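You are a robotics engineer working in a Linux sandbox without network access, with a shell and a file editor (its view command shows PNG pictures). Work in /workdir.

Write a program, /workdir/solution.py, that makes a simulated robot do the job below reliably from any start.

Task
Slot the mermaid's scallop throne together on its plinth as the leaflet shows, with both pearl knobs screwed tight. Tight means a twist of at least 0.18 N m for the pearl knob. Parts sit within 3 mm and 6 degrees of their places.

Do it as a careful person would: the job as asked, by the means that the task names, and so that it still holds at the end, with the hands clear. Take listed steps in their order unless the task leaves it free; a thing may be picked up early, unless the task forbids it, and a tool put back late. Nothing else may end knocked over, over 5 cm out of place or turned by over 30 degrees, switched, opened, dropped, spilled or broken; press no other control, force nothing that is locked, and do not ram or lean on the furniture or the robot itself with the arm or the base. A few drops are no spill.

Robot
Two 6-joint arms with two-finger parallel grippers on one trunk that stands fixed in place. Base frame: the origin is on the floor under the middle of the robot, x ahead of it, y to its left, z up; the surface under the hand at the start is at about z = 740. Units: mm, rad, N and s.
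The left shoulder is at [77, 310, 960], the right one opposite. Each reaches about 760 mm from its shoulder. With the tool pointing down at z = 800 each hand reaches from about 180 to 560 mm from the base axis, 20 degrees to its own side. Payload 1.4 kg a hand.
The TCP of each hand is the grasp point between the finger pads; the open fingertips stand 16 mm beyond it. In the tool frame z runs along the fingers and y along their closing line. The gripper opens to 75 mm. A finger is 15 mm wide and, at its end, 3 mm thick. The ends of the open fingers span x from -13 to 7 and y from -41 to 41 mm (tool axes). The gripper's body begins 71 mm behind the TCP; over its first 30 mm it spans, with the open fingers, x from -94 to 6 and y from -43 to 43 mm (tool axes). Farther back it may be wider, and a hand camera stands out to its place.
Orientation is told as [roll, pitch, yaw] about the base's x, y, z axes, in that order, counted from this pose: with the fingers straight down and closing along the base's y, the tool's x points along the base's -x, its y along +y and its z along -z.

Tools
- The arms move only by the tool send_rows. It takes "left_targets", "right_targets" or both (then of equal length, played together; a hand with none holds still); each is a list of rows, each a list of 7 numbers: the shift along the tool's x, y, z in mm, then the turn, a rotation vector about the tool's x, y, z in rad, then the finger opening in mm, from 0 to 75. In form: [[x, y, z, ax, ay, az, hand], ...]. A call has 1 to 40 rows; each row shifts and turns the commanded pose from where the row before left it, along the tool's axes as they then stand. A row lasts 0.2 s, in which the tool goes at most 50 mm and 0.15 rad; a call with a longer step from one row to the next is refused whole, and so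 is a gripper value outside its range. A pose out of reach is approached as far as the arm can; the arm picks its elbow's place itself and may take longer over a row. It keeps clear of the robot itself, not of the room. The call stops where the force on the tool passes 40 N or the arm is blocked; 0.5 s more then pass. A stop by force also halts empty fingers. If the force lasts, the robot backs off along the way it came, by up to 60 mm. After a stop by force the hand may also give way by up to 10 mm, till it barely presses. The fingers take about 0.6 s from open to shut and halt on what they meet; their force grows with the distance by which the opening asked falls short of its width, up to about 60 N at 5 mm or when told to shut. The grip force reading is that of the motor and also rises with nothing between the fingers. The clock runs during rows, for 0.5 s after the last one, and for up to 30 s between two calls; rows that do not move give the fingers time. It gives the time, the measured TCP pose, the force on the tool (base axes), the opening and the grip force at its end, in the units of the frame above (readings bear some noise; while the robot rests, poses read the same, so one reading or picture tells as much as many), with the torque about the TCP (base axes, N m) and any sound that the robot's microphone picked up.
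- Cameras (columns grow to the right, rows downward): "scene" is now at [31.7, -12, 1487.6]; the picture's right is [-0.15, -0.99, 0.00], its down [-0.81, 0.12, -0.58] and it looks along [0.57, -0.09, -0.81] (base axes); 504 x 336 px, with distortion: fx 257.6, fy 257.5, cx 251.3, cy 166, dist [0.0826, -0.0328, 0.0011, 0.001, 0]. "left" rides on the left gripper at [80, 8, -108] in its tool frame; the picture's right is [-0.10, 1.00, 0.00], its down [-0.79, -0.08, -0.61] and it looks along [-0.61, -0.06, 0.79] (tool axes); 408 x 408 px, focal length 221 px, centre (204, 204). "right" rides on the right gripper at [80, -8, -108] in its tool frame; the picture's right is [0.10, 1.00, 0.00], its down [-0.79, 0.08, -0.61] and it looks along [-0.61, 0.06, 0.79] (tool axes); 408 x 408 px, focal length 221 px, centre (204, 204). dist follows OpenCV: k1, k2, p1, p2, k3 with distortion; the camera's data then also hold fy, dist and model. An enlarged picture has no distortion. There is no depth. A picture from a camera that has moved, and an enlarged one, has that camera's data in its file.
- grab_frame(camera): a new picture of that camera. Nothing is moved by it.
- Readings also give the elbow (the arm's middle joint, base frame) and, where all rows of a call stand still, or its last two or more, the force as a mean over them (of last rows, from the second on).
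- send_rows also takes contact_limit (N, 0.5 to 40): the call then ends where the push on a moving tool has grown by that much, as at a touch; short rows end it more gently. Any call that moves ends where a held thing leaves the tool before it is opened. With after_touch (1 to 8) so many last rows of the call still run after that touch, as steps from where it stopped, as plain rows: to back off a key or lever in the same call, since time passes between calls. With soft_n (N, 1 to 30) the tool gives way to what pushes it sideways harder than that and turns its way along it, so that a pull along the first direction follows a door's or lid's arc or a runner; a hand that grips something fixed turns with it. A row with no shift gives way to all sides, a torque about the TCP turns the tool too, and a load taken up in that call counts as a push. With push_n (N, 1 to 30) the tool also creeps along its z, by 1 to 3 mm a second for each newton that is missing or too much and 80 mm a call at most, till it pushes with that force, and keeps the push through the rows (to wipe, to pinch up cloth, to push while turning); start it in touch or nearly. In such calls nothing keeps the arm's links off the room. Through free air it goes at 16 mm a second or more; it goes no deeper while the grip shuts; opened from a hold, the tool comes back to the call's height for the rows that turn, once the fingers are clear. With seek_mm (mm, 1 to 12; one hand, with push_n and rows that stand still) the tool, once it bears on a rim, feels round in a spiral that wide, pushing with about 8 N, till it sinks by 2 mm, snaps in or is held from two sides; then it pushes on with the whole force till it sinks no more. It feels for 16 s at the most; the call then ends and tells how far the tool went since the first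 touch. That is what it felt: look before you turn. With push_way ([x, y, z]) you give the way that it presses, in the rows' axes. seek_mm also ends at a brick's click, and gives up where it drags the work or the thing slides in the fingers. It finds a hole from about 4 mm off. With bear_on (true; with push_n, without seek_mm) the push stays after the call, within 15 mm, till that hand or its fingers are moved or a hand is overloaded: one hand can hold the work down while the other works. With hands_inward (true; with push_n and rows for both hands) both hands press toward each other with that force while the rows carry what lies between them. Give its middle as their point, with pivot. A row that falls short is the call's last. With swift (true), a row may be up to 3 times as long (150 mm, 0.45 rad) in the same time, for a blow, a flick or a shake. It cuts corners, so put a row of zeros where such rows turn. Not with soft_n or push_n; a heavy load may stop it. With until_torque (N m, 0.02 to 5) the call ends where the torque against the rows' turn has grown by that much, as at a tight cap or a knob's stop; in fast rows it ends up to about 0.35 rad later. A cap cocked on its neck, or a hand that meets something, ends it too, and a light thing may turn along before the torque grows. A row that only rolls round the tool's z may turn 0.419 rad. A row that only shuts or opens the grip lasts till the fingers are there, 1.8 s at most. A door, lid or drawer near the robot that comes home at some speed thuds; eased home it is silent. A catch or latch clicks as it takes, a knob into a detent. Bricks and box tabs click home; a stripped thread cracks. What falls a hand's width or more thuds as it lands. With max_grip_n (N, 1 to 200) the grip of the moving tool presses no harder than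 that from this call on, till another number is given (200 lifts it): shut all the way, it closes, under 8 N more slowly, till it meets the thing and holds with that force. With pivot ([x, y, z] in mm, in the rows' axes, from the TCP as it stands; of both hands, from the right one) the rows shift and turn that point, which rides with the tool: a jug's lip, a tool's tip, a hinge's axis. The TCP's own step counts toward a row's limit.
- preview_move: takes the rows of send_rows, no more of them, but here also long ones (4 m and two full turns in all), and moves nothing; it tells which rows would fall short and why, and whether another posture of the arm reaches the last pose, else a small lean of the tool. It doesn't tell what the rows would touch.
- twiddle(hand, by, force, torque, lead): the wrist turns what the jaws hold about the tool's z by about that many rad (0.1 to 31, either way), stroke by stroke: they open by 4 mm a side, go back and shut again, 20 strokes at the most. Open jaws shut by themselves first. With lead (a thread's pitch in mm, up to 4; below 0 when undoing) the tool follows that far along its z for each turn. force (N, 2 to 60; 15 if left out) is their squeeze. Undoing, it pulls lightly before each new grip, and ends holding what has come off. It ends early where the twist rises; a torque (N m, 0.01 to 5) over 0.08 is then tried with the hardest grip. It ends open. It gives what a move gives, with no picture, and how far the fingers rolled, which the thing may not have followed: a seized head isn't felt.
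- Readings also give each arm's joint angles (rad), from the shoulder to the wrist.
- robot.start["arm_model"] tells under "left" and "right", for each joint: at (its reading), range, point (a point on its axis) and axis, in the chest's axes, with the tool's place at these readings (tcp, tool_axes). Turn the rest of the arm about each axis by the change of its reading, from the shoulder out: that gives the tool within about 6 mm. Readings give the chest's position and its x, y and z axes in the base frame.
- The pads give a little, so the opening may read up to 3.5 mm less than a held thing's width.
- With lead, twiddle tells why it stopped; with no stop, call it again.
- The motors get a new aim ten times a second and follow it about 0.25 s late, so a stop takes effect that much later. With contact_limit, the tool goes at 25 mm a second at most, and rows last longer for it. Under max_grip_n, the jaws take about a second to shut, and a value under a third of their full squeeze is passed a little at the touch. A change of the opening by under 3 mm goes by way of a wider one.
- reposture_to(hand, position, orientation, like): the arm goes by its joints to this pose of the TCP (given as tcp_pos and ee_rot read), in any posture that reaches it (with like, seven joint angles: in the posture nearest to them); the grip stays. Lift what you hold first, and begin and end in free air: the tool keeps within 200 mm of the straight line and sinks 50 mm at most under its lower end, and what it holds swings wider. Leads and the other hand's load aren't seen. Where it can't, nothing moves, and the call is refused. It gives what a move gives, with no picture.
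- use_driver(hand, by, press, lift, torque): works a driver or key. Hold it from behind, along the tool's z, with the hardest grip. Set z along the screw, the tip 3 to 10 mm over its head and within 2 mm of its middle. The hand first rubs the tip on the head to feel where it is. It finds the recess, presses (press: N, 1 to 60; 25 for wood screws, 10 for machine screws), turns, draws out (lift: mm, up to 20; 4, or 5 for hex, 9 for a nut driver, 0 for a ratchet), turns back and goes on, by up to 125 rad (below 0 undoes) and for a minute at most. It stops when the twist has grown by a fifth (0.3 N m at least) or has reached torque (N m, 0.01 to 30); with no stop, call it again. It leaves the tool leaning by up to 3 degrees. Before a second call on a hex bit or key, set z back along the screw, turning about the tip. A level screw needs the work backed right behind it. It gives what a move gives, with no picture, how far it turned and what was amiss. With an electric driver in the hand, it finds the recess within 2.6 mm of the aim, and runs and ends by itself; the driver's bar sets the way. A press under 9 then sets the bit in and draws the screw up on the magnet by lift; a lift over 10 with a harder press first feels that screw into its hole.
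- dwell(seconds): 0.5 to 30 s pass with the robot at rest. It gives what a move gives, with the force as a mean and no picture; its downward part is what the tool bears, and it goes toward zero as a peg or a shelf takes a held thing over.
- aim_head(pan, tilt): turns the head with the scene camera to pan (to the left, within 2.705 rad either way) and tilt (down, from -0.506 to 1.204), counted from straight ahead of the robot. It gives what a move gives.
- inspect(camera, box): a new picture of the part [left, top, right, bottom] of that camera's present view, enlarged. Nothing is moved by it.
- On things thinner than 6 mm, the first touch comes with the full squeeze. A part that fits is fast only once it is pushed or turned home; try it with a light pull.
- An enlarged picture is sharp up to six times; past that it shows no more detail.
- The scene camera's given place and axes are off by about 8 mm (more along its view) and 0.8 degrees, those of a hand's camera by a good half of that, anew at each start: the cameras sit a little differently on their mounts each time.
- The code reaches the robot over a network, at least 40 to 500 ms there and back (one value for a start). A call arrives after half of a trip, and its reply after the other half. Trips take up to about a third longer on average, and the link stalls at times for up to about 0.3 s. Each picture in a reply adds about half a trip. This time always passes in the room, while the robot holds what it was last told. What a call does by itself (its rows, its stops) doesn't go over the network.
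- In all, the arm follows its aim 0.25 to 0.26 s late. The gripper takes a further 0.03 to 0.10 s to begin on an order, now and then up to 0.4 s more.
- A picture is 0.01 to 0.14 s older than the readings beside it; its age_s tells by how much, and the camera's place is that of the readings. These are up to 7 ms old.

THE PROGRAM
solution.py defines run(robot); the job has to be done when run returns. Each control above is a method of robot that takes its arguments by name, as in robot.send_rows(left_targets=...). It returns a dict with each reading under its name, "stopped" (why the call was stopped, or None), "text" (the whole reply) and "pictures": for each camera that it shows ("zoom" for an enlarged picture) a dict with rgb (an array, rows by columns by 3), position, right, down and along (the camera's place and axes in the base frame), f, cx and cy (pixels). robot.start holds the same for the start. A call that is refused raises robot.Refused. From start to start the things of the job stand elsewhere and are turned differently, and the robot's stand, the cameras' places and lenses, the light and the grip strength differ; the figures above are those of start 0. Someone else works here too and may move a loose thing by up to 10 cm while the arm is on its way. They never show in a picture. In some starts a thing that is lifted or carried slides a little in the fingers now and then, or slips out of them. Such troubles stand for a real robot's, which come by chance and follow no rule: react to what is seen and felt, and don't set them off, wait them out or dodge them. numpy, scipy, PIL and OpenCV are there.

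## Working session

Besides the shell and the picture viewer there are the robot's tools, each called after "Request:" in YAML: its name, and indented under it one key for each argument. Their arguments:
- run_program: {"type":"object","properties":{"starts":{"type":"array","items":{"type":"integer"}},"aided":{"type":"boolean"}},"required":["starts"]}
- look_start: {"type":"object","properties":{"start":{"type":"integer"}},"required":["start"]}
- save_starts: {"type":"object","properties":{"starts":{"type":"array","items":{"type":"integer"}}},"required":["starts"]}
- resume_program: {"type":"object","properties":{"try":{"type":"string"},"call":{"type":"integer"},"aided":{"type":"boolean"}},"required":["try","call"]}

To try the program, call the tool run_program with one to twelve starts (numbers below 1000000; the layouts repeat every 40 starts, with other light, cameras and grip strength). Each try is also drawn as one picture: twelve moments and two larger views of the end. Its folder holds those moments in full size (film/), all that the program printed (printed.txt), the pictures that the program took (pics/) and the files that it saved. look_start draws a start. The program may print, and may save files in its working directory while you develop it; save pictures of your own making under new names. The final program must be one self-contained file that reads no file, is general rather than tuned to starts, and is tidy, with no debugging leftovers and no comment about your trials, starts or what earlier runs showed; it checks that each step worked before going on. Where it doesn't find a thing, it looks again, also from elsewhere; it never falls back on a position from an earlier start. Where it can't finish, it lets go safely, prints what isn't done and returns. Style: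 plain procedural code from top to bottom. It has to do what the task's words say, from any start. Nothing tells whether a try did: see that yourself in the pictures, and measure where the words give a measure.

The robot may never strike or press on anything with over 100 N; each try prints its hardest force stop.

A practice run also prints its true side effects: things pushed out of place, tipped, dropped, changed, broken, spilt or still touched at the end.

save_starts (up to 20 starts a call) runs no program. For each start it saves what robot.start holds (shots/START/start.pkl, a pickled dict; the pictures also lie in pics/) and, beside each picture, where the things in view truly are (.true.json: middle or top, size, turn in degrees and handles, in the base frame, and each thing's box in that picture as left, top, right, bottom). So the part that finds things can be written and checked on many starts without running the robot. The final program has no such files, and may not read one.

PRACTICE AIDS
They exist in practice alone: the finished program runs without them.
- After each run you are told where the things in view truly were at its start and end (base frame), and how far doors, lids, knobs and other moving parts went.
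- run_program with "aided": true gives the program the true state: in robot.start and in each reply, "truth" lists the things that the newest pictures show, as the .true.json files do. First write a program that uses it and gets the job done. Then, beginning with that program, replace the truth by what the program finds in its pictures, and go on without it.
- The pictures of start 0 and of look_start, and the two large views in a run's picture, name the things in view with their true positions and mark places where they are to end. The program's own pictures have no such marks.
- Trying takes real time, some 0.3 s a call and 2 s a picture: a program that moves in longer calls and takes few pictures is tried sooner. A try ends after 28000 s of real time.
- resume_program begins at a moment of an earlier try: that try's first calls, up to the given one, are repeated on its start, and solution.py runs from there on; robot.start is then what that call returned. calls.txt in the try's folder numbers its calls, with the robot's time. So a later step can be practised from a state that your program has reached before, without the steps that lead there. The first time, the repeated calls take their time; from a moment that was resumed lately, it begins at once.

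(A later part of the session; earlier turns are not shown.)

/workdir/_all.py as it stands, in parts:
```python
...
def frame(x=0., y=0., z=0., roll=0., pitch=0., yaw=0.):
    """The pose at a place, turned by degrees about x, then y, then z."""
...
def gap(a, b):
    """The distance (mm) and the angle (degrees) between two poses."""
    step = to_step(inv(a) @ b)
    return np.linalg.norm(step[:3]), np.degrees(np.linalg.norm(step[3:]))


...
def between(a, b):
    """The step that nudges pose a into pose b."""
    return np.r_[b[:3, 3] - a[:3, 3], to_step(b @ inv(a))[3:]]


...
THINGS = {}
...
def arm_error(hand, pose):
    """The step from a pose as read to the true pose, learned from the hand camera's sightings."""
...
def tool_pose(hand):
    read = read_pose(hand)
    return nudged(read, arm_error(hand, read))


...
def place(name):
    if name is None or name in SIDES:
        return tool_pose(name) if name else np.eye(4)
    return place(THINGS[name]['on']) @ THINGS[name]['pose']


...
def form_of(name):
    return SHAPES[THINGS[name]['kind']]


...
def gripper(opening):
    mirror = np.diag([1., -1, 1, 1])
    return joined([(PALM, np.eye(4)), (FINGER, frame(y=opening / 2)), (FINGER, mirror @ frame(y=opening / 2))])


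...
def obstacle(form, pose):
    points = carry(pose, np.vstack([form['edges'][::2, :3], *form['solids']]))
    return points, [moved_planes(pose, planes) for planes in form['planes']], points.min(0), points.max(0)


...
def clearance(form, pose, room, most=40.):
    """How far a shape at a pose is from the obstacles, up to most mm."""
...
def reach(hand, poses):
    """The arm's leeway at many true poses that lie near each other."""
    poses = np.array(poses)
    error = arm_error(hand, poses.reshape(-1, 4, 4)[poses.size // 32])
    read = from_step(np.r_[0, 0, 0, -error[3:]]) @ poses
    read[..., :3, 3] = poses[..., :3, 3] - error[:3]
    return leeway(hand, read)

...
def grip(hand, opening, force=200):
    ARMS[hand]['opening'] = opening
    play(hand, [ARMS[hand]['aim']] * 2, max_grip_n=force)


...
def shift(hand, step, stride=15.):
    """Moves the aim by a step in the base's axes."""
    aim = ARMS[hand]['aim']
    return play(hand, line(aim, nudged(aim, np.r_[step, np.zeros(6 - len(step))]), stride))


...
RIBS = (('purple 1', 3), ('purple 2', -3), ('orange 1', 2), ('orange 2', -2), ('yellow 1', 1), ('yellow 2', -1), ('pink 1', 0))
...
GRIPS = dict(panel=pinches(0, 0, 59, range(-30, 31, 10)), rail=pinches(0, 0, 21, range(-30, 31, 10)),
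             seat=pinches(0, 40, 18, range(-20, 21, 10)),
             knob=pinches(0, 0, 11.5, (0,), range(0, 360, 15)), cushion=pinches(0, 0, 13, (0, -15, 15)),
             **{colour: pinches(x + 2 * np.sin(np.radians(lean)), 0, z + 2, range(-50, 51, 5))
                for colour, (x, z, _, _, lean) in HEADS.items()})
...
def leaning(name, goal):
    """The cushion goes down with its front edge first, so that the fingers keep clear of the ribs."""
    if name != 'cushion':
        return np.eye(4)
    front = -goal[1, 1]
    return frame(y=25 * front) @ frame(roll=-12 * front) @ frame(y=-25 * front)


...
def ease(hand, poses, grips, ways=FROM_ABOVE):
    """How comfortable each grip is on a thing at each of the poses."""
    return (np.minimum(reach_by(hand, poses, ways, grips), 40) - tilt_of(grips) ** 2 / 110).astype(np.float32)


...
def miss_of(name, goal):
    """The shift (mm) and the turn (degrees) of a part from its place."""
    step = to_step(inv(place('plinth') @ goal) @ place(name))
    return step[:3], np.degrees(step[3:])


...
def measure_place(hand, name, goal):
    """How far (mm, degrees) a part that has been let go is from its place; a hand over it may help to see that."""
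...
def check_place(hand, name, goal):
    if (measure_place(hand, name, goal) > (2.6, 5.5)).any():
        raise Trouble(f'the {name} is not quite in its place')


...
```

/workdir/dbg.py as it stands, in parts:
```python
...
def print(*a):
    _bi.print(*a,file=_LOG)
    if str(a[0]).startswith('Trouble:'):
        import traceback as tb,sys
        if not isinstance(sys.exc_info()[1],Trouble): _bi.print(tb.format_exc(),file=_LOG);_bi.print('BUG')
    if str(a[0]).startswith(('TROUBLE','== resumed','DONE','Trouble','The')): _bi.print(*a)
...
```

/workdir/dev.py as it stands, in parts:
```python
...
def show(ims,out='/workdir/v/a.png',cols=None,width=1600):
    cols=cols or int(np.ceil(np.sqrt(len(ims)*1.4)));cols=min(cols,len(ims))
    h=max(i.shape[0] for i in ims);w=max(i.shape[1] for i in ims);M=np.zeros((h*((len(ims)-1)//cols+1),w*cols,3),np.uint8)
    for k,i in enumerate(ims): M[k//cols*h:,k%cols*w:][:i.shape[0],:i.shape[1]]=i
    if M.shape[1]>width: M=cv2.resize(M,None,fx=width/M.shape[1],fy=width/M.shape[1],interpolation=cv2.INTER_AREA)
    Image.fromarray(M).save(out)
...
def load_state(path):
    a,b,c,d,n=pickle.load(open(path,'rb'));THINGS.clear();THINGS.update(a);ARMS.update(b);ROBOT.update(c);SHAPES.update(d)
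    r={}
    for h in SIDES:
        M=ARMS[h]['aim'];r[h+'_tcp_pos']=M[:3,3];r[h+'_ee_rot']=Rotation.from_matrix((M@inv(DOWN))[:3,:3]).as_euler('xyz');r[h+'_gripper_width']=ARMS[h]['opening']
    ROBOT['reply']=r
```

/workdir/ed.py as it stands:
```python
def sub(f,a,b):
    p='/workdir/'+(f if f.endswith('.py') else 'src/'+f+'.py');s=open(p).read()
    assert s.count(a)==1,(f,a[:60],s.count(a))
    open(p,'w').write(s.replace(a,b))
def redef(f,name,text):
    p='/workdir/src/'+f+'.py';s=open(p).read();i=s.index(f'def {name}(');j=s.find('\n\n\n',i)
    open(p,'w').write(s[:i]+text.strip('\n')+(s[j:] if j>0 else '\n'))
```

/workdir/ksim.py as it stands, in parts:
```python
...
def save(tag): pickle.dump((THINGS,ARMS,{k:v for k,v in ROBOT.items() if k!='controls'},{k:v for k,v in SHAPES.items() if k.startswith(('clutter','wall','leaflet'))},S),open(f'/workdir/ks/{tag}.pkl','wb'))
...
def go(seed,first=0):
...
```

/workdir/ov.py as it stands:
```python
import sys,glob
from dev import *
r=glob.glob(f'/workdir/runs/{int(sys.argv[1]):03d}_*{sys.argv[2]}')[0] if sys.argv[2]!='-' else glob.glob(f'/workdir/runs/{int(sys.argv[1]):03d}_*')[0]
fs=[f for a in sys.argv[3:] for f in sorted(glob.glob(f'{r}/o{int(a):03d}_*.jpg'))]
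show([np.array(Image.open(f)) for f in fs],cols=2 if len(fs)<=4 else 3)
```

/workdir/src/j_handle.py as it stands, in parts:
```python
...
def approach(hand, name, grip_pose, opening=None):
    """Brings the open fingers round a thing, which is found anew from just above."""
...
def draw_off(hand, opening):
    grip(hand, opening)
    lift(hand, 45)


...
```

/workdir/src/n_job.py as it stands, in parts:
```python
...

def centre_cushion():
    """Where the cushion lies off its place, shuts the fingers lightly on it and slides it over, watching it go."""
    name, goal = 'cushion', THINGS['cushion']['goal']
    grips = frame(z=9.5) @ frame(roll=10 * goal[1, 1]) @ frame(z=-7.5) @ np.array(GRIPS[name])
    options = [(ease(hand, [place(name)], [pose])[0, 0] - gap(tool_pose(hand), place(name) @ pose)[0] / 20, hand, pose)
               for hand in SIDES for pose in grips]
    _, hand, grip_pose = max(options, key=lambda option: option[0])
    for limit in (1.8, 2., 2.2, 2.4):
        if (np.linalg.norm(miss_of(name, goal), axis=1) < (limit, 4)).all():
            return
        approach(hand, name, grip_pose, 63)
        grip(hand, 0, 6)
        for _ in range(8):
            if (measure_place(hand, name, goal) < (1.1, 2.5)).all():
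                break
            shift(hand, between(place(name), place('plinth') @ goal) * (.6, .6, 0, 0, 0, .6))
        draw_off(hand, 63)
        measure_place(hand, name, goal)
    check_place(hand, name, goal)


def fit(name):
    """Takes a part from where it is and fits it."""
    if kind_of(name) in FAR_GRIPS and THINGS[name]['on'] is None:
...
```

View /workdir/runs/038_start57/film.png

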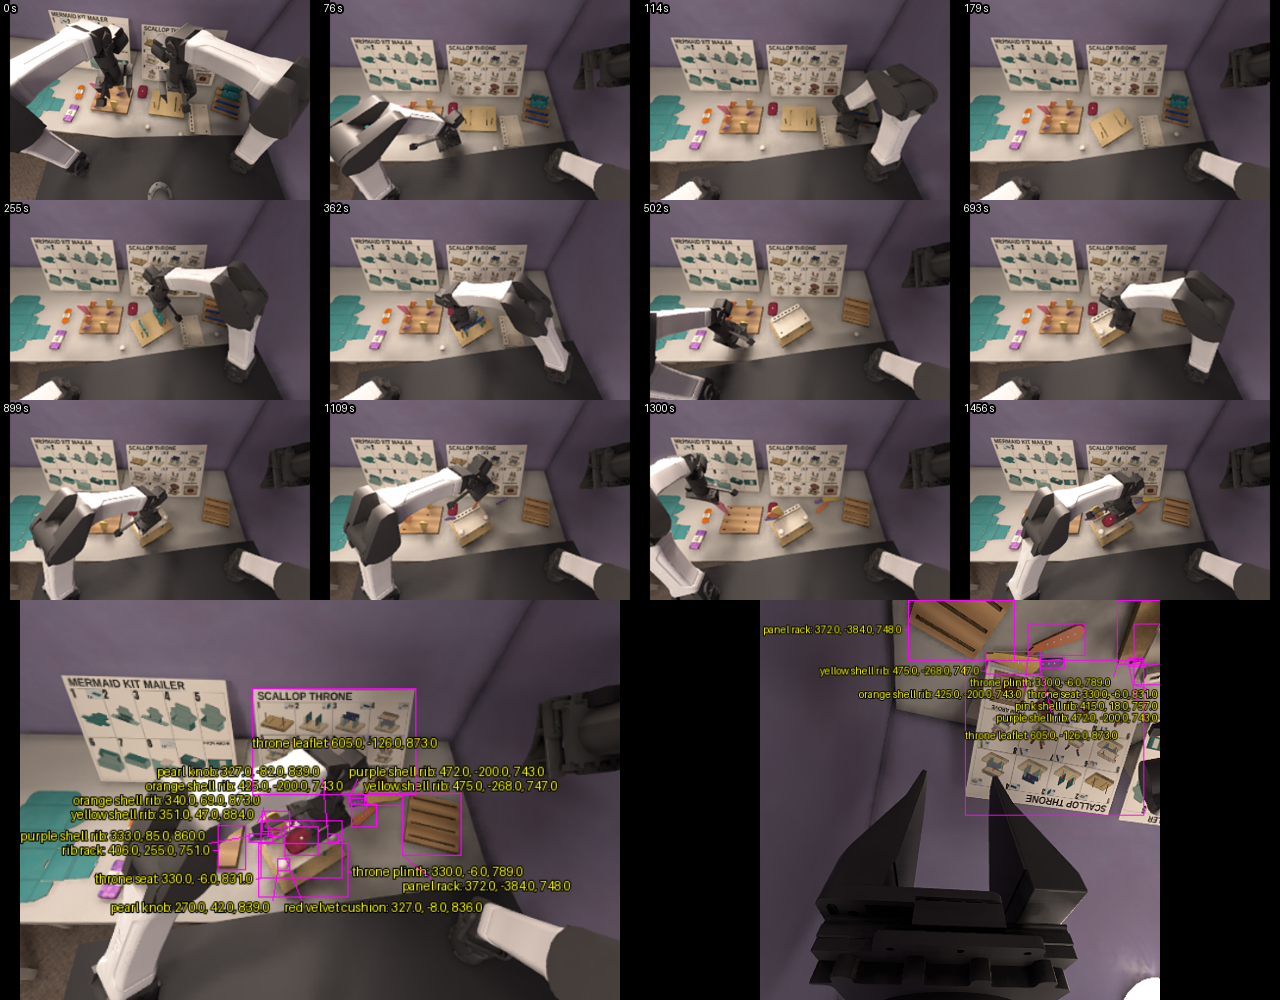

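```bash
cd /workdir && ls runs/038_start57 | head -8; ls runs/038_start57/film runs/038_start57/pics | head -30; cut -c1-190 runs/038_start57/log.txt | head -120; cat k1.txt k2.txt | cut -c1-200 | head -70
```

```text
calls.txt
film
film.png
log.txt
o001_0.jpg
o001_1.jpg
o002_0.jpg
o002_1.jpg
runs/038_start57/film:
00_0s.png
01_76s.png
02_114s.png
03_179s.png
04_255s.png
05_362s.png
06_502s.png
07_693s.png
08_899s.png
09_1109s.png
10_1300s.png
11_1456s.png

runs/038_start57/pics:
830_zoom.json
830_zoom.png
832_zoom.json
832_zoom.png
833_zoom.json
833_zoom.png
839_zoom.json
839_zoom.png
840_zoom.json
840_zoom.png
842_zoom.json
842_zoom.png
843_zoom.json
843_zoom.png
845_zoom.json
== resumed 037_start57/state_23.pkl 2.3
STEP goal moved (2.5, 1.5)
    travel [1377s #773] left [-0.1  0.9  0.7 -0.5  0.7 -0.1]
    spot plinth share [65]  [334.9 -12.3] -66.2
    sight left True 0.12 share [70] sd [0.1 0.1 0.1 0.1 0.1 0. ] err [ 0.5 -6.5 -5.9] [-0.2 -1.   0.5] 
    remeasure cushion True share [94 86]  [ 0.4 -0.  -0.3  0.3 -0.  -0.1] o1
   at grip [1382s #779] [ 0.2 -0.1 -0.6  0.  -0.1  0.1]
    spot plinth share [69]  [335.3 -11.8] -66.4
    sight left True 0.11 share [59] sd [0.1 0.1 0.1 0.1 0.1 0.1] err [ 1.3 -5.4 -4.5] [-0.5 -0.2  0.5] 
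    remeasure cushion True share [83 90]  [-3.2 -0.4  0.7  0.  -0.5 -2.9] o2
PLACED [1384s #782] cushion [-3.2 -0.4  0.7] [ 0.  -0.5 -2.9] 
    spot plinth share [70]  [335.3 -11.7] -66.4
    sight left True 0.09 share [64] sd [0.  0.1 0.1 0.1 0.1 0.1] err [ 1.5 -6.2 -4.3] [-0.6 -0.3  0.5] 
    remeasure cushion True share [83 87]  [-0.6 -1.   0.8  0.1 -0.7 -1.4] o3
PLACED [1386s #785] cushion [-0.6 -1.   0.8] [ 0.1 -0.7 -1.4] 
    spot plinth share [71]  [335.3 -11.7] -66.3
    sight left True 0.09 share [62] sd [0.1 0.1 0.1 0.1 0.1 0.1] err [ 1.6 -6.  -4.4] [-0.7 -0.3  0.7] 
    remeasure cushion True share [83 86]  [-0.  -0.6  0.9  0.1 -0.7 -0.4] o4
PLACED [1389s #788] cushion [-0.  -0.6  0.9] [ 0.1 -0.7 -0.4] 
    spot plinth share [64]  [335.4 -11.9] -66.3
    sight left True 0.15 share [60] sd [0.1 0.1 0.2 0.1 0.1 0. ] err [ 3.1 -5.9 -5.5] [-0.8 -1.   0.6] 
    remeasure cushion True share [87 79]  [ 0.1 -0.2 -0.1  0.1 -0.8 -0.9] o5
PLACED [1394s #792] cushion [ 0.1 -0.2 -0.1] [ 0.1 -0.8 -0.9] 
STEP goal moved (-2, -2.5)
    travel [1397s #793] left [-1.7  0.9 -2.  -0.1  0.1 -0.2]
    spot plinth share [68]  [335.  -12.1] -66.3
    sight left True 0.13 share [65] sd [0.1 0.1 0.1 0.1 0.1 0. ] err [ 2.1 -5.6 -5.3] [-0.5 -0.8  0.7] 
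    remeasure cushion True share [92 93]  [-0.   0.   0.  -0.1 -0.4 -0. ] o6
   at grip [1401s #798] [-0.7  0.8 -0.5  0.  -0.3 -0.1]
    spot plinth share [70]  [335.3 -11.7] -66.3
    sight left True 0.09 share [61] sd [0.  0.1 0.1 0.1 0.1 0. ] err [ 1.8 -4.7 -3.5] [-0.6 -0.4  0.7] 
    remeasure cushion True share [76 88]  [ 1.8  1.8  1.1  0.1 -0.9  1.9] o7
PLACED [1403s #801] cushion [1.8 1.8 1.1] [ 0.1 -0.9  1.9] 
    spot plinth share [71]  [335.3 -11.7] -66.3
    sight left True 0.09 share [64] sd [0.  0.1 0.1 0.1 0.1 0. ] err [ 2.1 -4.6 -3.5] [-0.8 -0.5  0.9] 
    remeasure cushion True share [75 85]  [ 1.3  1.7  1.6  0.2 -1.   1.3] o8
PLACED [1405s #804] cushion [1.3 1.7 1.6] [ 0.2 -1.   1.3] 
    spot plinth share [70]  [335.3 -11.7] -66.3
    sight left True 0.08 share [64] sd [0.  0.1 0.1 0.1 0.1 0. ] err [ 2.5 -4.4 -3.7] [-0.8 -0.5  0.9] 
    remeasure cushion True share [77 87]  [ 1.3  2.1  1.4  0.2 -0.9  0.7] o9
PLACED [1407s #807] cushion [1.3 2.1 1.4] [ 0.2 -0.9  0.7] 
    spot plinth share [71]  [335.4 -11.7] -66.3
    sight left True 0.1 share [61] sd [0.  0.1 0.1 0.1 0.1 0. ] err [ 2.4 -4.  -3.6] [-0.6 -0.6  0.9] 
    remeasure cushion True share [75 92]  [ 0.8  1.6  1.4  0.1 -0.9  0. ] o10
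PLACED [1410s #810] cushion [0.8 1.6 1.4] [ 0.1 -0.9  0. ] 
    spot plinth share [71]  [335.3 -11.7] -66.3
    sight left True 0.11 share [62] sd [0.  0.1 0.1 0.1 0.1 0.1] err [ 3.  -4.6 -3.6] [-0.7 -0.4  0.8] 
    remeasure cushion True share [81 88]  [ 0.4  1.4  1.4  0.2 -0.9 -0.1] o11
PLACED [1412s #813] cushion [0.4 1.4 1.4] [ 0.2 -0.9 -0.1] 
    spot plinth share [73]  [335.4 -11.7] -66.4
    sight left True 0.14 share [64] sd [0.  0.1 0.1 0.1 0.1 0.1] err [ 2.8 -4.6 -3.4] [-0.8 -0.4  0.6] 
    remeasure cushion True share [81 86]  [ 0.2  1.   1.4  0.2 -0.8 -0.2] o12
PLACED [1414s #816] cushion [0.2 1.  1.4] [ 0.2 -0.8 -0.2] 
    spot plinth share [70]  [335.3 -11.7] -66.4
    sight left True 0.1 share [64] sd [0.  0.1 0.1 0.  0.1 0. ] err [ 2.9 -4.4 -4.2] [-0.6 -0.3  0.7] 
    remeasure cushion True share [83 87]  [-0.2  0.7  1.3  0.2 -0.7 -0.2] o13
PLACED [1417s #819] cushion [-0.2  0.7  1.3] [ 0.2 -0.7 -0.2] 
    spot plinth share [71]  [335.3 -11.7] -66.3
    sight left True 0.1 share [63] sd [0.  0.1 0.1 0.  0.1 0. ] err [ 3.  -4.7 -4.1] [-0.7 -0.3  0.7] 
    remeasure cushion True share [83 87]  [-0.2  0.6  1.3  0.2 -0.7 -0.2] o14
PLACED [1419s #822] cushion [-0.2  0.6  1.3] [ 0.2 -0.7 -0.2] 
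    spot plinth share [68]  [335.3 -11.7] -66.3
    sight left True 0.19 share [60] sd [0.1 0.1 0.2 0.1 0.1 0. ] err [ 2.3 -5.8 -3.9] [-0.8 -0.5  0.7] 
    remeasure cushion True share [72 91]  [-0.1  0.2  0.9 -0.  -1.  -0.3] o15
PLACED [1425s #827] cushion [-0.1  0.2  0.9] [-0.  -1.  -0.3] 
STEP goal moved (0, 3)
    travel [1428s #828] left [-1.2 -0.8 -1.7  0.3 -0.  -0.1]
    spot plinth share [72]  [335.  -11.7] -66.3
    sight left True 0.13 share [64] sd [0.1 0.1 0.1 0.1 0.1 0. ] err [ 1.  -6.6 -5.2] [-0.7 -0.6  0.4] 
    remeasure cushion True share [93 94]  [-0.2  0.1 -0.  -0.1  0.2 -0.3] o16
   at grip [1432s #833] [ 0.4  1.4 -0.9 -0.1  0.   0.2]
    spot plinth share [70]  [335.2 -11.6] -66.2
    sight left True 0.1 share [65] sd [0.  0.1 0.1 0.  0.1 0. ] err [ 1.2 -5.9 -3.7] [-0.7 -0.3  0.7] 
    remeasure cushion True share [82 88]  [-0.3 -2.   1.1  0.2 -0.8 -0.1] o17
PLACED [1434s #836] cushion [-0.3 -2.   1.1] [ 0.2 -0.8 -0.1] 
    spot plinth share [69]  [335.2 -11.7] -66.2
    sight left True 0.09 share [66] sd [0.  0.1 0.1 0.1 0.1 0. ] err [ 1.1 -6.1 -3.6] [-0.7 -0.3  0.6] 
    remeasure cushion True share [82 86]  [-0.3 -1.9  1.1  0.2 -0.8 -0.2] o18
PLACED [1436s #839] cushion [-0.3 -1.9  1.1] [ 0.2 -0.8 -0.2] 
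    spot plinth share [70]  [335.2 -11.6] -66.3
    sight left True 0.1 share [64] sd [0.  0.1 0.1 0.1 0.1 0. ] err [ 0.9 -6.2 -4. ] [-0.8 -0.4  0.6] 
    remeasure cushion True share [84 92]  [-0.5 -1.1  1.2  0.2 -0.7 -0.1] o19
PLACED [1438s #842] cushion [-0.5 -1.1  1.2] [ 0.2 -0.7 -0.1] 
    spot plinth share [69]  [335.2 -11.7] -66.2
    sight left True 0.11 share [58] sd [0.  0.1 0.1 0.1 0.1 0.1] err [ 1.2 -6.  -4.1] [-0.7 -0.3  0.4] 
    remeasure cushion True share [84 93]  [-0.2  0.5  1.4  0.1 -0.7 -0. ] o20
PLACED [1440s #845] cushion [-0.2  0.5  1.4] [ 0.1 -0.7 -0. ] 
    spot plinth share [70]  [335.3 -11.7] -66.3
    sight left True 0.09 share [60] sd [0.  0.1 0.1 0.1 0.1 0. ] err [ 2.2 -5.2 -4.5] [-0.7 -0.3  0.6] 
    remeasure cushion True share [86 91]  [ 0.5  0.7  1.2  0.1 -0.7 -0. ] o21
PLACED [1443s #848] cushion [0.5 0.7 1.2] [ 0.1 -0.7 -0. ] 
    spot plinth share [70]  [335.3 -11.7] -66.2
    sight left True 0.1 share [61] sd [0.  0.1 0.1 0.1 0.1 0.1] err [ 1.7 -5.8 -3.9] [-0.7 -0.3  0.5] 
    remeasure cushion True share [85 91]  [ 0.5  0.8  1.1  0.2 -0.7  0.1] o22
PLACED [1446s #851] cushion [0.5 0.8 1.1] [ 0.2 -0.7  0.1] 
    spot plinth share [70]  [335.3 -11.7] -66.3
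    sight left True 0.11 share [59] sd [0.  0.1 0.1 0.1 0.1 0.1] err [ 1.7 -5.8 -3.9] [-0.8 -0.3  0.5] 
    remeasure cushion True share [85 89]  [ 0.5  0.8  1.2  0.2 -0.7  0.1] o23
PLACED [1448s #854] cushion [0.5 0.8 1.2] [ 0.2 -0.7  0.1] 
    spot plinth share [70]  [335.3 -11.7] -66.3
    sight left True 0.1 share [59] sd [0.  0.1 0.1 0.1 0.1 0.1] err [ 1.9 -5.6 -4. ] [-0.8 -0.3  0.5] 
    remeasure cushion True share [86 89]  [ 0.5  0.8  1.1  0.2 -0.6  0.1] o24
PLACED [1450s #857] cushion [0.5 0.8 1.1] [ 0.2 -0.6  0.1] 
   >> 859 send_rows None ['heard: thud']
    spot plinth share [74]  [335.2 -11.9] -66.2
    sight left True 0.16 share [60] sd [0.1 0.1 0.2 0.1 0.  0. ] err [ 0.8 -8.3 -4.3] [-0.8 -1.4  0.4] 
    remeasure cushion True share [89 96]  [ 0.3  1.1  0.9  0.1 -0.6 -0. ] o25
PLACED [1456s #862] cushion [0.3 1.1 0.9] [ 0.1 -0.6 -0. ] 
DONE [1456s #862]
== 0 FAILED at 23 fit ('cushion',) plinth [408. -23.] -85 drags 4 sim 973 real 94
     [0] Trouble: (pushed knob 2 to [388.  51.]) 
     [6] merit seat 6 right 20
     [23] Trouble: no hand can fit the cushion 
== 1 OK plinth [373.  -4.] -76 drags 3 sim 995 real 124
     [0] Trouble: (pushed knob 1 to [399. 103.]) 
     [9] Trouble: (pushed knob 2 to [ 291. -220.]) 
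== 2 FAILED at 22 fit ('pink 1',) plinth [ 402. -124.] -92 drags 14 sim 1025 real 130
     [0] Trouble: (pushed knob 2 to [397.   2.]) 
     [22] Trouble: no hand can draw the rib rack 
== 3 OK plinth [295.   0.] -35 drags 4 sim 1055 real 120
     [0] Trouble: (pushed knob 2 to [296. -85.]) 
== 4 OK plinth [385. -11.] -77 drags 3 sim 1015 real 72
     [0] Trouble: (pushed knob 1 to [349. -23.]) 
     [6] merit seat 7 right 10
== 5 OK plinth [ 382. -113.] -89 drags 5 sim 1058 real 110
     [0] Trouble: (pushed knob 2 to [431.  37.]) 
     [17] near left hand -0.5 ['yellow 1']
== 6 OK plinth [ 349. -104.] -83 drags 4 sim 1055 real 99
     [0] Trouble: (pushed knob 2 to [362. 130.]) 
== 7 OK plinth [358.  -3.] -62 drags 3 sim 1012 real 106
     [0] Trouble: (pushed cushion to [505.  54.]) 
== 8 FAILED at 0 arrange () plinth [ 457. -237.] -84 drags 0 sim 69 real 276
     [0] Trouble: index 0 is out of bounds for axis 0 with size 0 Traceback (most recent call last):
  File "/workdir/_all.py", line 2185, in persist
    return step(*names)
  File "/workdir/_all.py", line 2126, in arrange
    stow(name, plinth, rack)
    ~~~~^^^^^^^^^^^^^^^^^^^^
  File "/workdir/_all.py", line 1639, in stow
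    poor, option, weighed = awkward(name, spots, plinth), None, 0
                            ~~~~~~~^^^^^^^^^^^^^^^^^^^^^
  File "/workdir/_all.py", line 1619, in awkward
    spare = np.max([reach(hand, poses @ GRIPS['knob'][0]) for hand in SIDES], 0)
                    ~~~~~^^^^^^^^^^^^^^^^^^^^^^^^^^^^^^^^
  File "/workdir/_all.py", line 612, in reach
    error = arm_error(hand, poses.reshape(-1, 4, 4)[poses.size // 32])
                            ~~~~~~~~~~~~~~~~~~~~~~~^^^^^^^^^^^^^^^^^^
IndexError: index 0 is out of bounds for axis 0 with size 0

== 9 OK plinth [395.   6.] -68 drags 5 sim 1037 real 58
     [23] Trouble: (pushed cushion to [ 296. -156.]) 
== 10 OK plinth [300.   4.] -56 drags 1 sim 978 real 120
     [0] Trouble: (pushed knob 1 to [343.  53.]) 
== 11 OK plinth [362.   3.] -62 drags 4 sim 1004 real 98
     [1] Trouble: (pushed cushion to [ 259. -399.]) 
== 12 OK plinth [388.  14.] -72 drags 3 sim 999 real 122
     [0] Trouble: (pushed knob 1 to [364.  34.]) 
== 13 OK plinth [395.  -3.] -67 drags 5 sim 1069 real 102
     [0] Trouble: (pushed cushion to [358.  97.]) 
== 14 OK plinth [ 406. -109.] -82 drags 6 sim 1071 real 86
     [0] Trouble: (pushed knob 2 to [413.  36.]) 
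     [0] Trouble: (pushed knob 2 to [487.  -1.]) 
== 15 OK plinth [398. -46.] -78 drags 5 sim 1032 real 64
== 16 OK plinth [347. -14.] -68 drags 1 sim 949 real 104
     [0] Trouble: (pushed cushion to [509.  50.]) 
     [23] Trouble: (pushed cushion to [299. 149.]) 
== 17 OK plinth [299.  -1.] -61 drags 1 sim 957 real 105
     [0] Trouble: (pushed cushion to [420.  94.]) 
     [0] Trouble: (pushed cushion to [385.  89.]) 
     [9] Trouble: (pushed knob 2 to [266. 280.]) 
== 18 OK plinth [ 326. -144.] -86 drags 5 sim 1065 real 123
     [15] Trouble: (pushed cushion to [520. -92.]) 
== 19 OK plinth [387. -12.] -74 drags 3 sim 1018 real 121
     [0] Trouble: (pushed cushion to [552.   1.]) 
     [7] Trouble: (pushed knob 1 to [ 381. -206.]) 
```

```bash
cd /workdir && ls runs/037_start57/film && python3 - <<'EOF'
from PIL import Image
import glob
a=sorted(glob.glob('runs/038_start57/film/*'))[8:]; b=sorted(glob.glob('runs/037_start57/film/*'))[8:]
ims=[Image.open(f).convert('RGB') for f in a+b];w,h=ims[0].size;print(w,h)
box=(int(w*.25),int(h*.3),int(w*.85),int(h*.85))
ims=[i.crop(box).resize((500,int(500*(box[3]-box[1])/(box[2]-box[0])))) for i in ims];w,h=ims[0].size
M=Image.new('RGB',(4*w,2*h))
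for k,i in enumerate(ims): M.paste(i,(k%4*w,k//4*h))
M.save('v/a.png')
EOF
grep -E "^85[6-9] |^86[0-2] " runs/038_start57/calls.txt | head; python3 ov.py 038 start57 21 24 25 >/dev/null 2>&1 && cp v/a.png v/b.png; python3 - <<'EOF'
from PIL import Image
import glob
a=sorted(glob.glob('/workdir/runs/038_start57/film/*'))[8:]; b=sorted(glob.glob('/workdir/runs/037_start57/film/*'))[8:]
ims=[Image.open(f).convert('RGB') for f in a+b];w,h=ims[0].size
box=(int(w*.25),int(h*.3),int(w*.85),int(h*.85))
ims=[i.crop(box).resize((500,int(500*(box[3]-box[1])/(box[2]-box[0])))) for i in ims];w,h=ims[0].size
M=Image.new('RGB',(4*w,2*h))
for k,i in enumerate(ims): M.paste(i,(k%4*w,k//4*h))
M.save('/workdir/v/a.png')
EOF
```

```text
00_0s.png
01_71s.png
02_121s.png
03_169s.png
04_239s.png
05_344s.png
06_531s.png
07_735s.png
08_912s.png
09_1071s.png
10_1325s.png
11_1529s.png
640 400
856 1450.1 s inspect
857 1450.6 s inspect
858 1452.3 s send_rows
859 1453.5 s send_rows
860 1455.6 s send_rows
861 1455.7 s inspect
862 1456.3 s inspect
```

View /workdir/v/a.png

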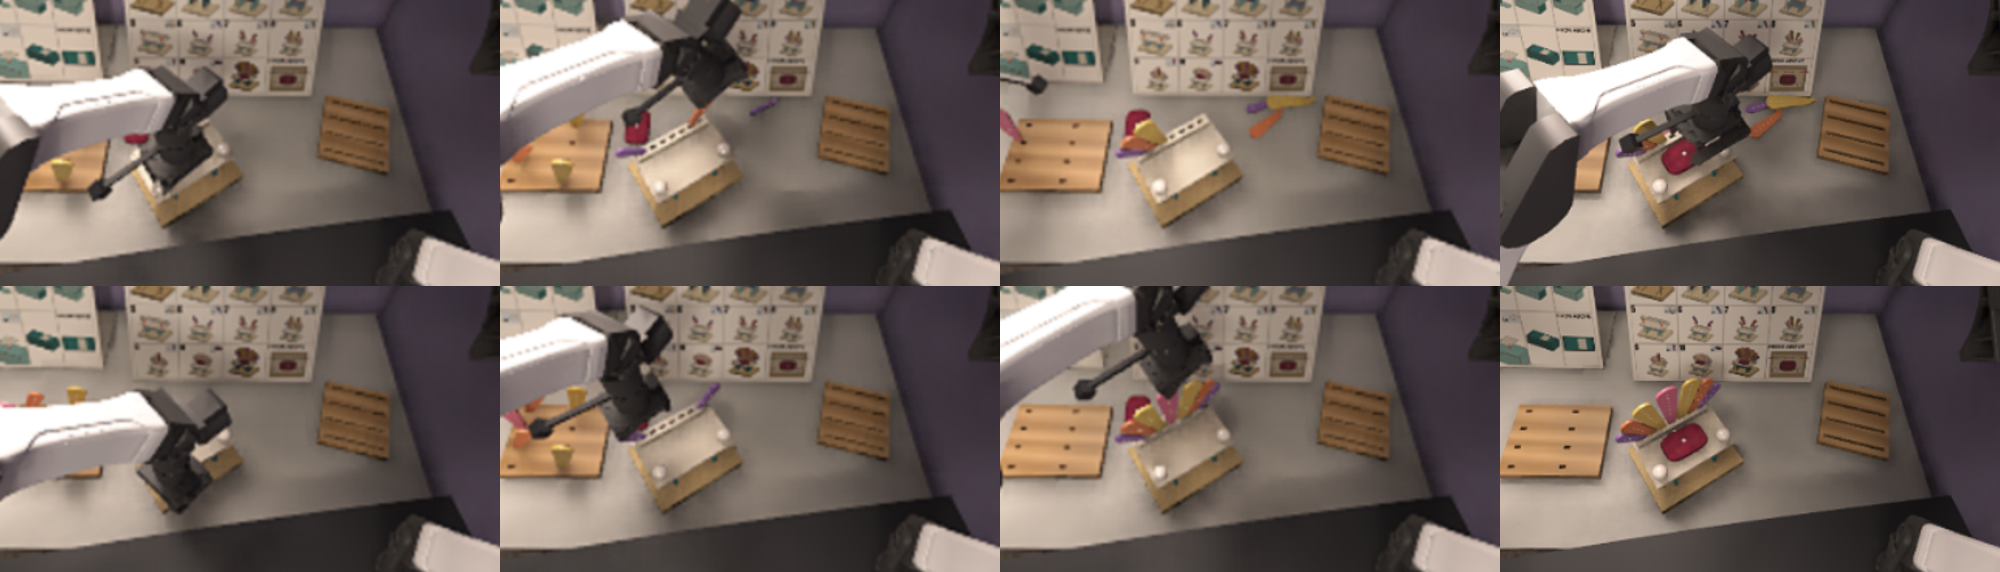

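View /workdir/v/b.png

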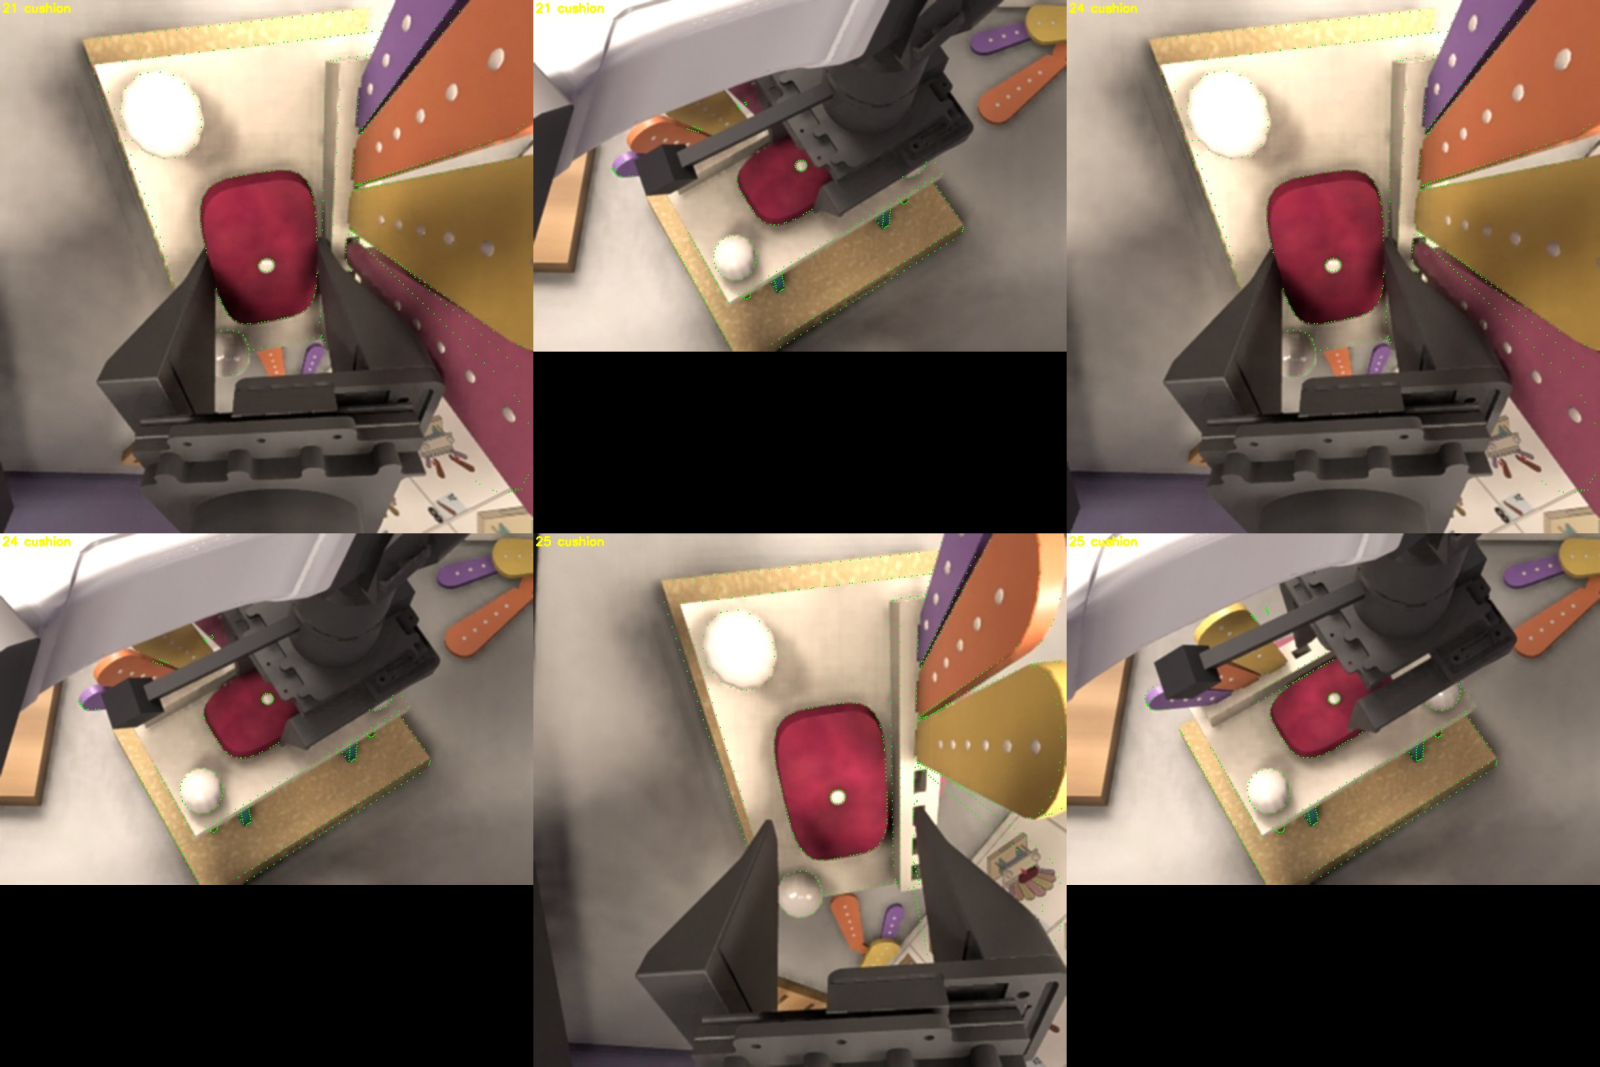

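```bash
cd /workdir && cat > t33.py <<'EOF'
from dev import *
load_state('runs/037_start57/state_23.pkl')
name='cushion';goal=THINGS[name]['goal']
room=[obstacle(form_of(n),place(n)) for n,_ in RIBS]
for lean in (10,13,16,20):
  grips=frame(z=9.5)@frame(roll=lean*goal[1,1])@frame(z=-7.5)@np.array(GRIPS[name])
  for op in (54,60,63):
    print(lean,op,[[round(clearance(gripper(op),frame(z=r)@place('plinth')@goal@g,room),1) for r in (0,20,45)] for g in grips[:2]],
      'seat',round(clearance(gripper(op),place('plinth')@goal@grips[0],[obstacle(form_of('seat'),place('seat'))]),1))
g=GRIPS[name][0]
print('lay',[[round(clearance(gripper(op),frame(z=r)@place('plinth')@goal@leaning(name,goal)@g,room),1) for r in (0,20,45)] for op in (54,66)])
ims=[np.array(Image.open(f).convert('RGB')) for f in ('runs/038_start57/o001_0.jpg','runs/038_start57/o024_0.jpg')]
import glob
f=sorted(glob.glob('runs/037_start57/o*_0.jpg'))
L=open('runs/037_start57/log.txt').read();k=L[L.index('STEP 23'):];n=[l for l in k.split('\n') if 'remeasure cushion' in l][0].split()[-1][1:]
ims.append(np.array(Image.open(f'runs/037_start57/o{int(n):03d}_0.jpg').convert('RGB')))
show(ims,cols=3,width=2100)
EOF
python3 t33.py | head -30
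```

```text
10 54 [[np.float64(5.4), np.float64(5.4), np.float64(5.5)], [np.float64(4.2), np.float64(4.1), np.float64(5.3)]] seat 1.7
10 60 [[np.float64(2.4), np.float64(2.5), np.float64(2.5)], [np.float64(1.2), np.float64(1.2), np.float64(2.6)]] seat 1.2
10 63 [[np.float64(1.0), np.float64(1.0), np.float64(1.4)], [np.float64(-0.3), np.float64(-0.2), np.float64(1.4)]] seat 1.0
13 54 [[np.float64(9.1), np.float64(9.2), np.float64(9.2)], [np.float64(7.9), np.float64(7.7), np.float64(9.1)]] seat 0.2
13 60 [[np.float64(6.2), np.float64(6.2), np.float64(6.3)], [np.float64(5.0), np.float64(4.9), np.float64(6.3)]] seat -0.5
13 63 [[np.float64(4.8), np.float64(4.8), np.float64(4.8)], [np.float64(3.6), np.float64(3.5), np.float64(4.9)]] seat -0.8
16 54 [[np.float64(12.8), np.float64(13.0), np.float64(13.0)], [np.float64(11.6), np.float64(11.6), np.float64(12.9)]] seat -1.3
16 60 [[np.float64(10.1), np.float64(10.1), np.float64(10.2)], [np.float64(8.9), np.float64(8.7), np.float64(10.0)]] seat -2.1
16 63 [[np.float64(8.7), np.float64(8.7), np.float64(8.7)], [np.float64(7.4), np.float64(7.3), np.float64(8.7)]] seat -2.6
20 54 [[np.float64(12.9), np.float64(13.5), np.float64(12.9)], [np.float64(13.4), np.float64(13.5), np.float64(13.6)]] seat -3.3
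20 60 [[np.float64(10.7), np.float64(10.5), np.float64(11.6)], [np.float64(11.3), np.float64(11.1), np.float64(11.5)]] seat -3.4
20 63 [[np.float64(9.3), np.float64(9.5), np.float64(10.1)], [np.float64(9.8), np.float64(9.8), np.float64(10.0)]] seat -3.5
lay [[np.float64(10.0), np.float64(10.0), np.float64(10.1)], [np.float64(4.1), np.float64(4.2), np.float64(5.4)]]
```

View /workdir/v/a.png

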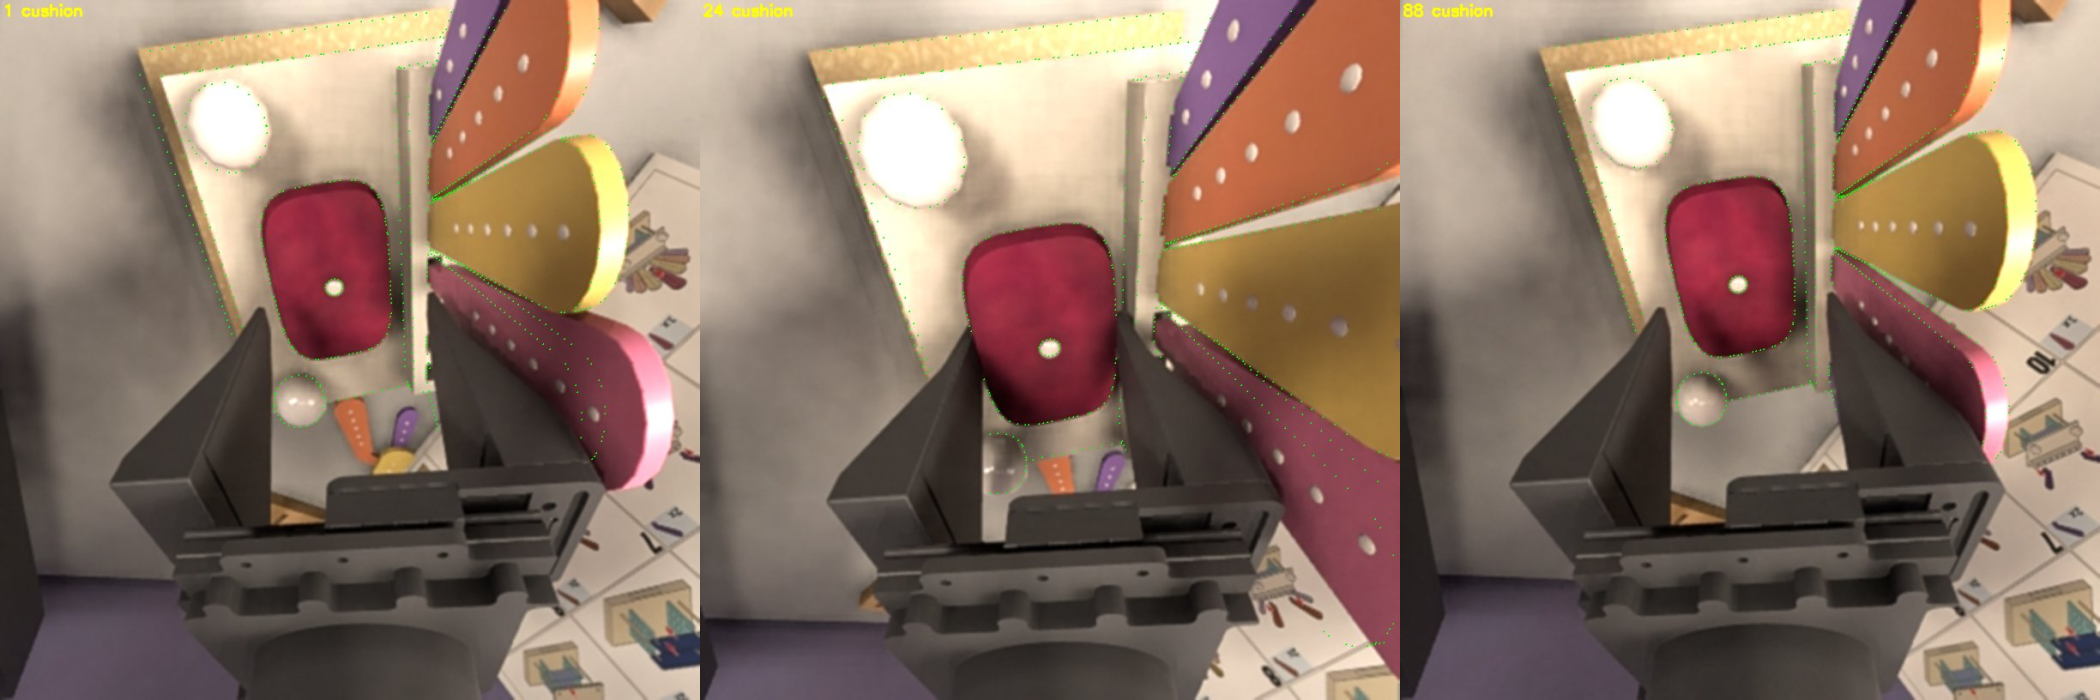

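```bash
cd /workdir && cat > e44.py <<'EOF'
from ed import *
redef('n_job','centre_cushion','''
def centre_cushion():
    """Where the cushion lies off its place, shuts the fingers lightly on it and slides it over, watching it go."""
    name, goal = 'cushion', THINGS['cushion']['goal']
    grips = frame(z=10) @ frame(roll=12 * goal[1, 1]) @ frame(z=-7.5) @ np.array(GRIPS[name])
    options = [(ease(hand, [place(name)], [pose])[0, 0] - gap(tool_pose(hand), place(name) @ pose)[0] / 20, hand, pose)
               for hand in SIDES for pose in grips]
    _, hand, grip_pose = max(options, key=lambda option: option[0])
    for limit in (1.8, 2., 2.2, 2.4):
        if (np.linalg.norm(miss_of(name, goal), axis=1) < (limit, 4)).all():
            return
        approach(hand, name, grip_pose, 62)
        grip(hand, 0, 6)
        for _ in range(7):
            measure_place(hand, name, goal)
            miss = between(place(name), place('plinth') @ goal) * (1, 1, 0, 0, 0, 1)
            if np.hypot(*miss[:2]) < 1.1 and abs(miss[5]) < .04:
                break
            shift(hand, .6 * miss)
        draw_off(hand, 62)
        measure_place(hand, name, goal)
    check_place(hand, name, goal)
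''')
sub('e_world',"""    poses = np.array(poses)
    error = arm_error(hand, poses.reshape(-1, 4, 4)[poses.size // 32])
""","""    poses = np.array(poses)
    error = arm_error(hand, poses.reshape(-1, 4, 4)[poses.size // 32]) if poses.size else np.zeros(6)
""")
EOF
python3 e44.py; cat t27.py; python3 kv.py 0_1 0_15 0_23 2_1 2_22 8_0 | head
```

```text
from kv import *
verbose()
for s in sys.argv[1:]:
    restore(s+'_0');print(s);persist(arrange);print(S['notes'])
```

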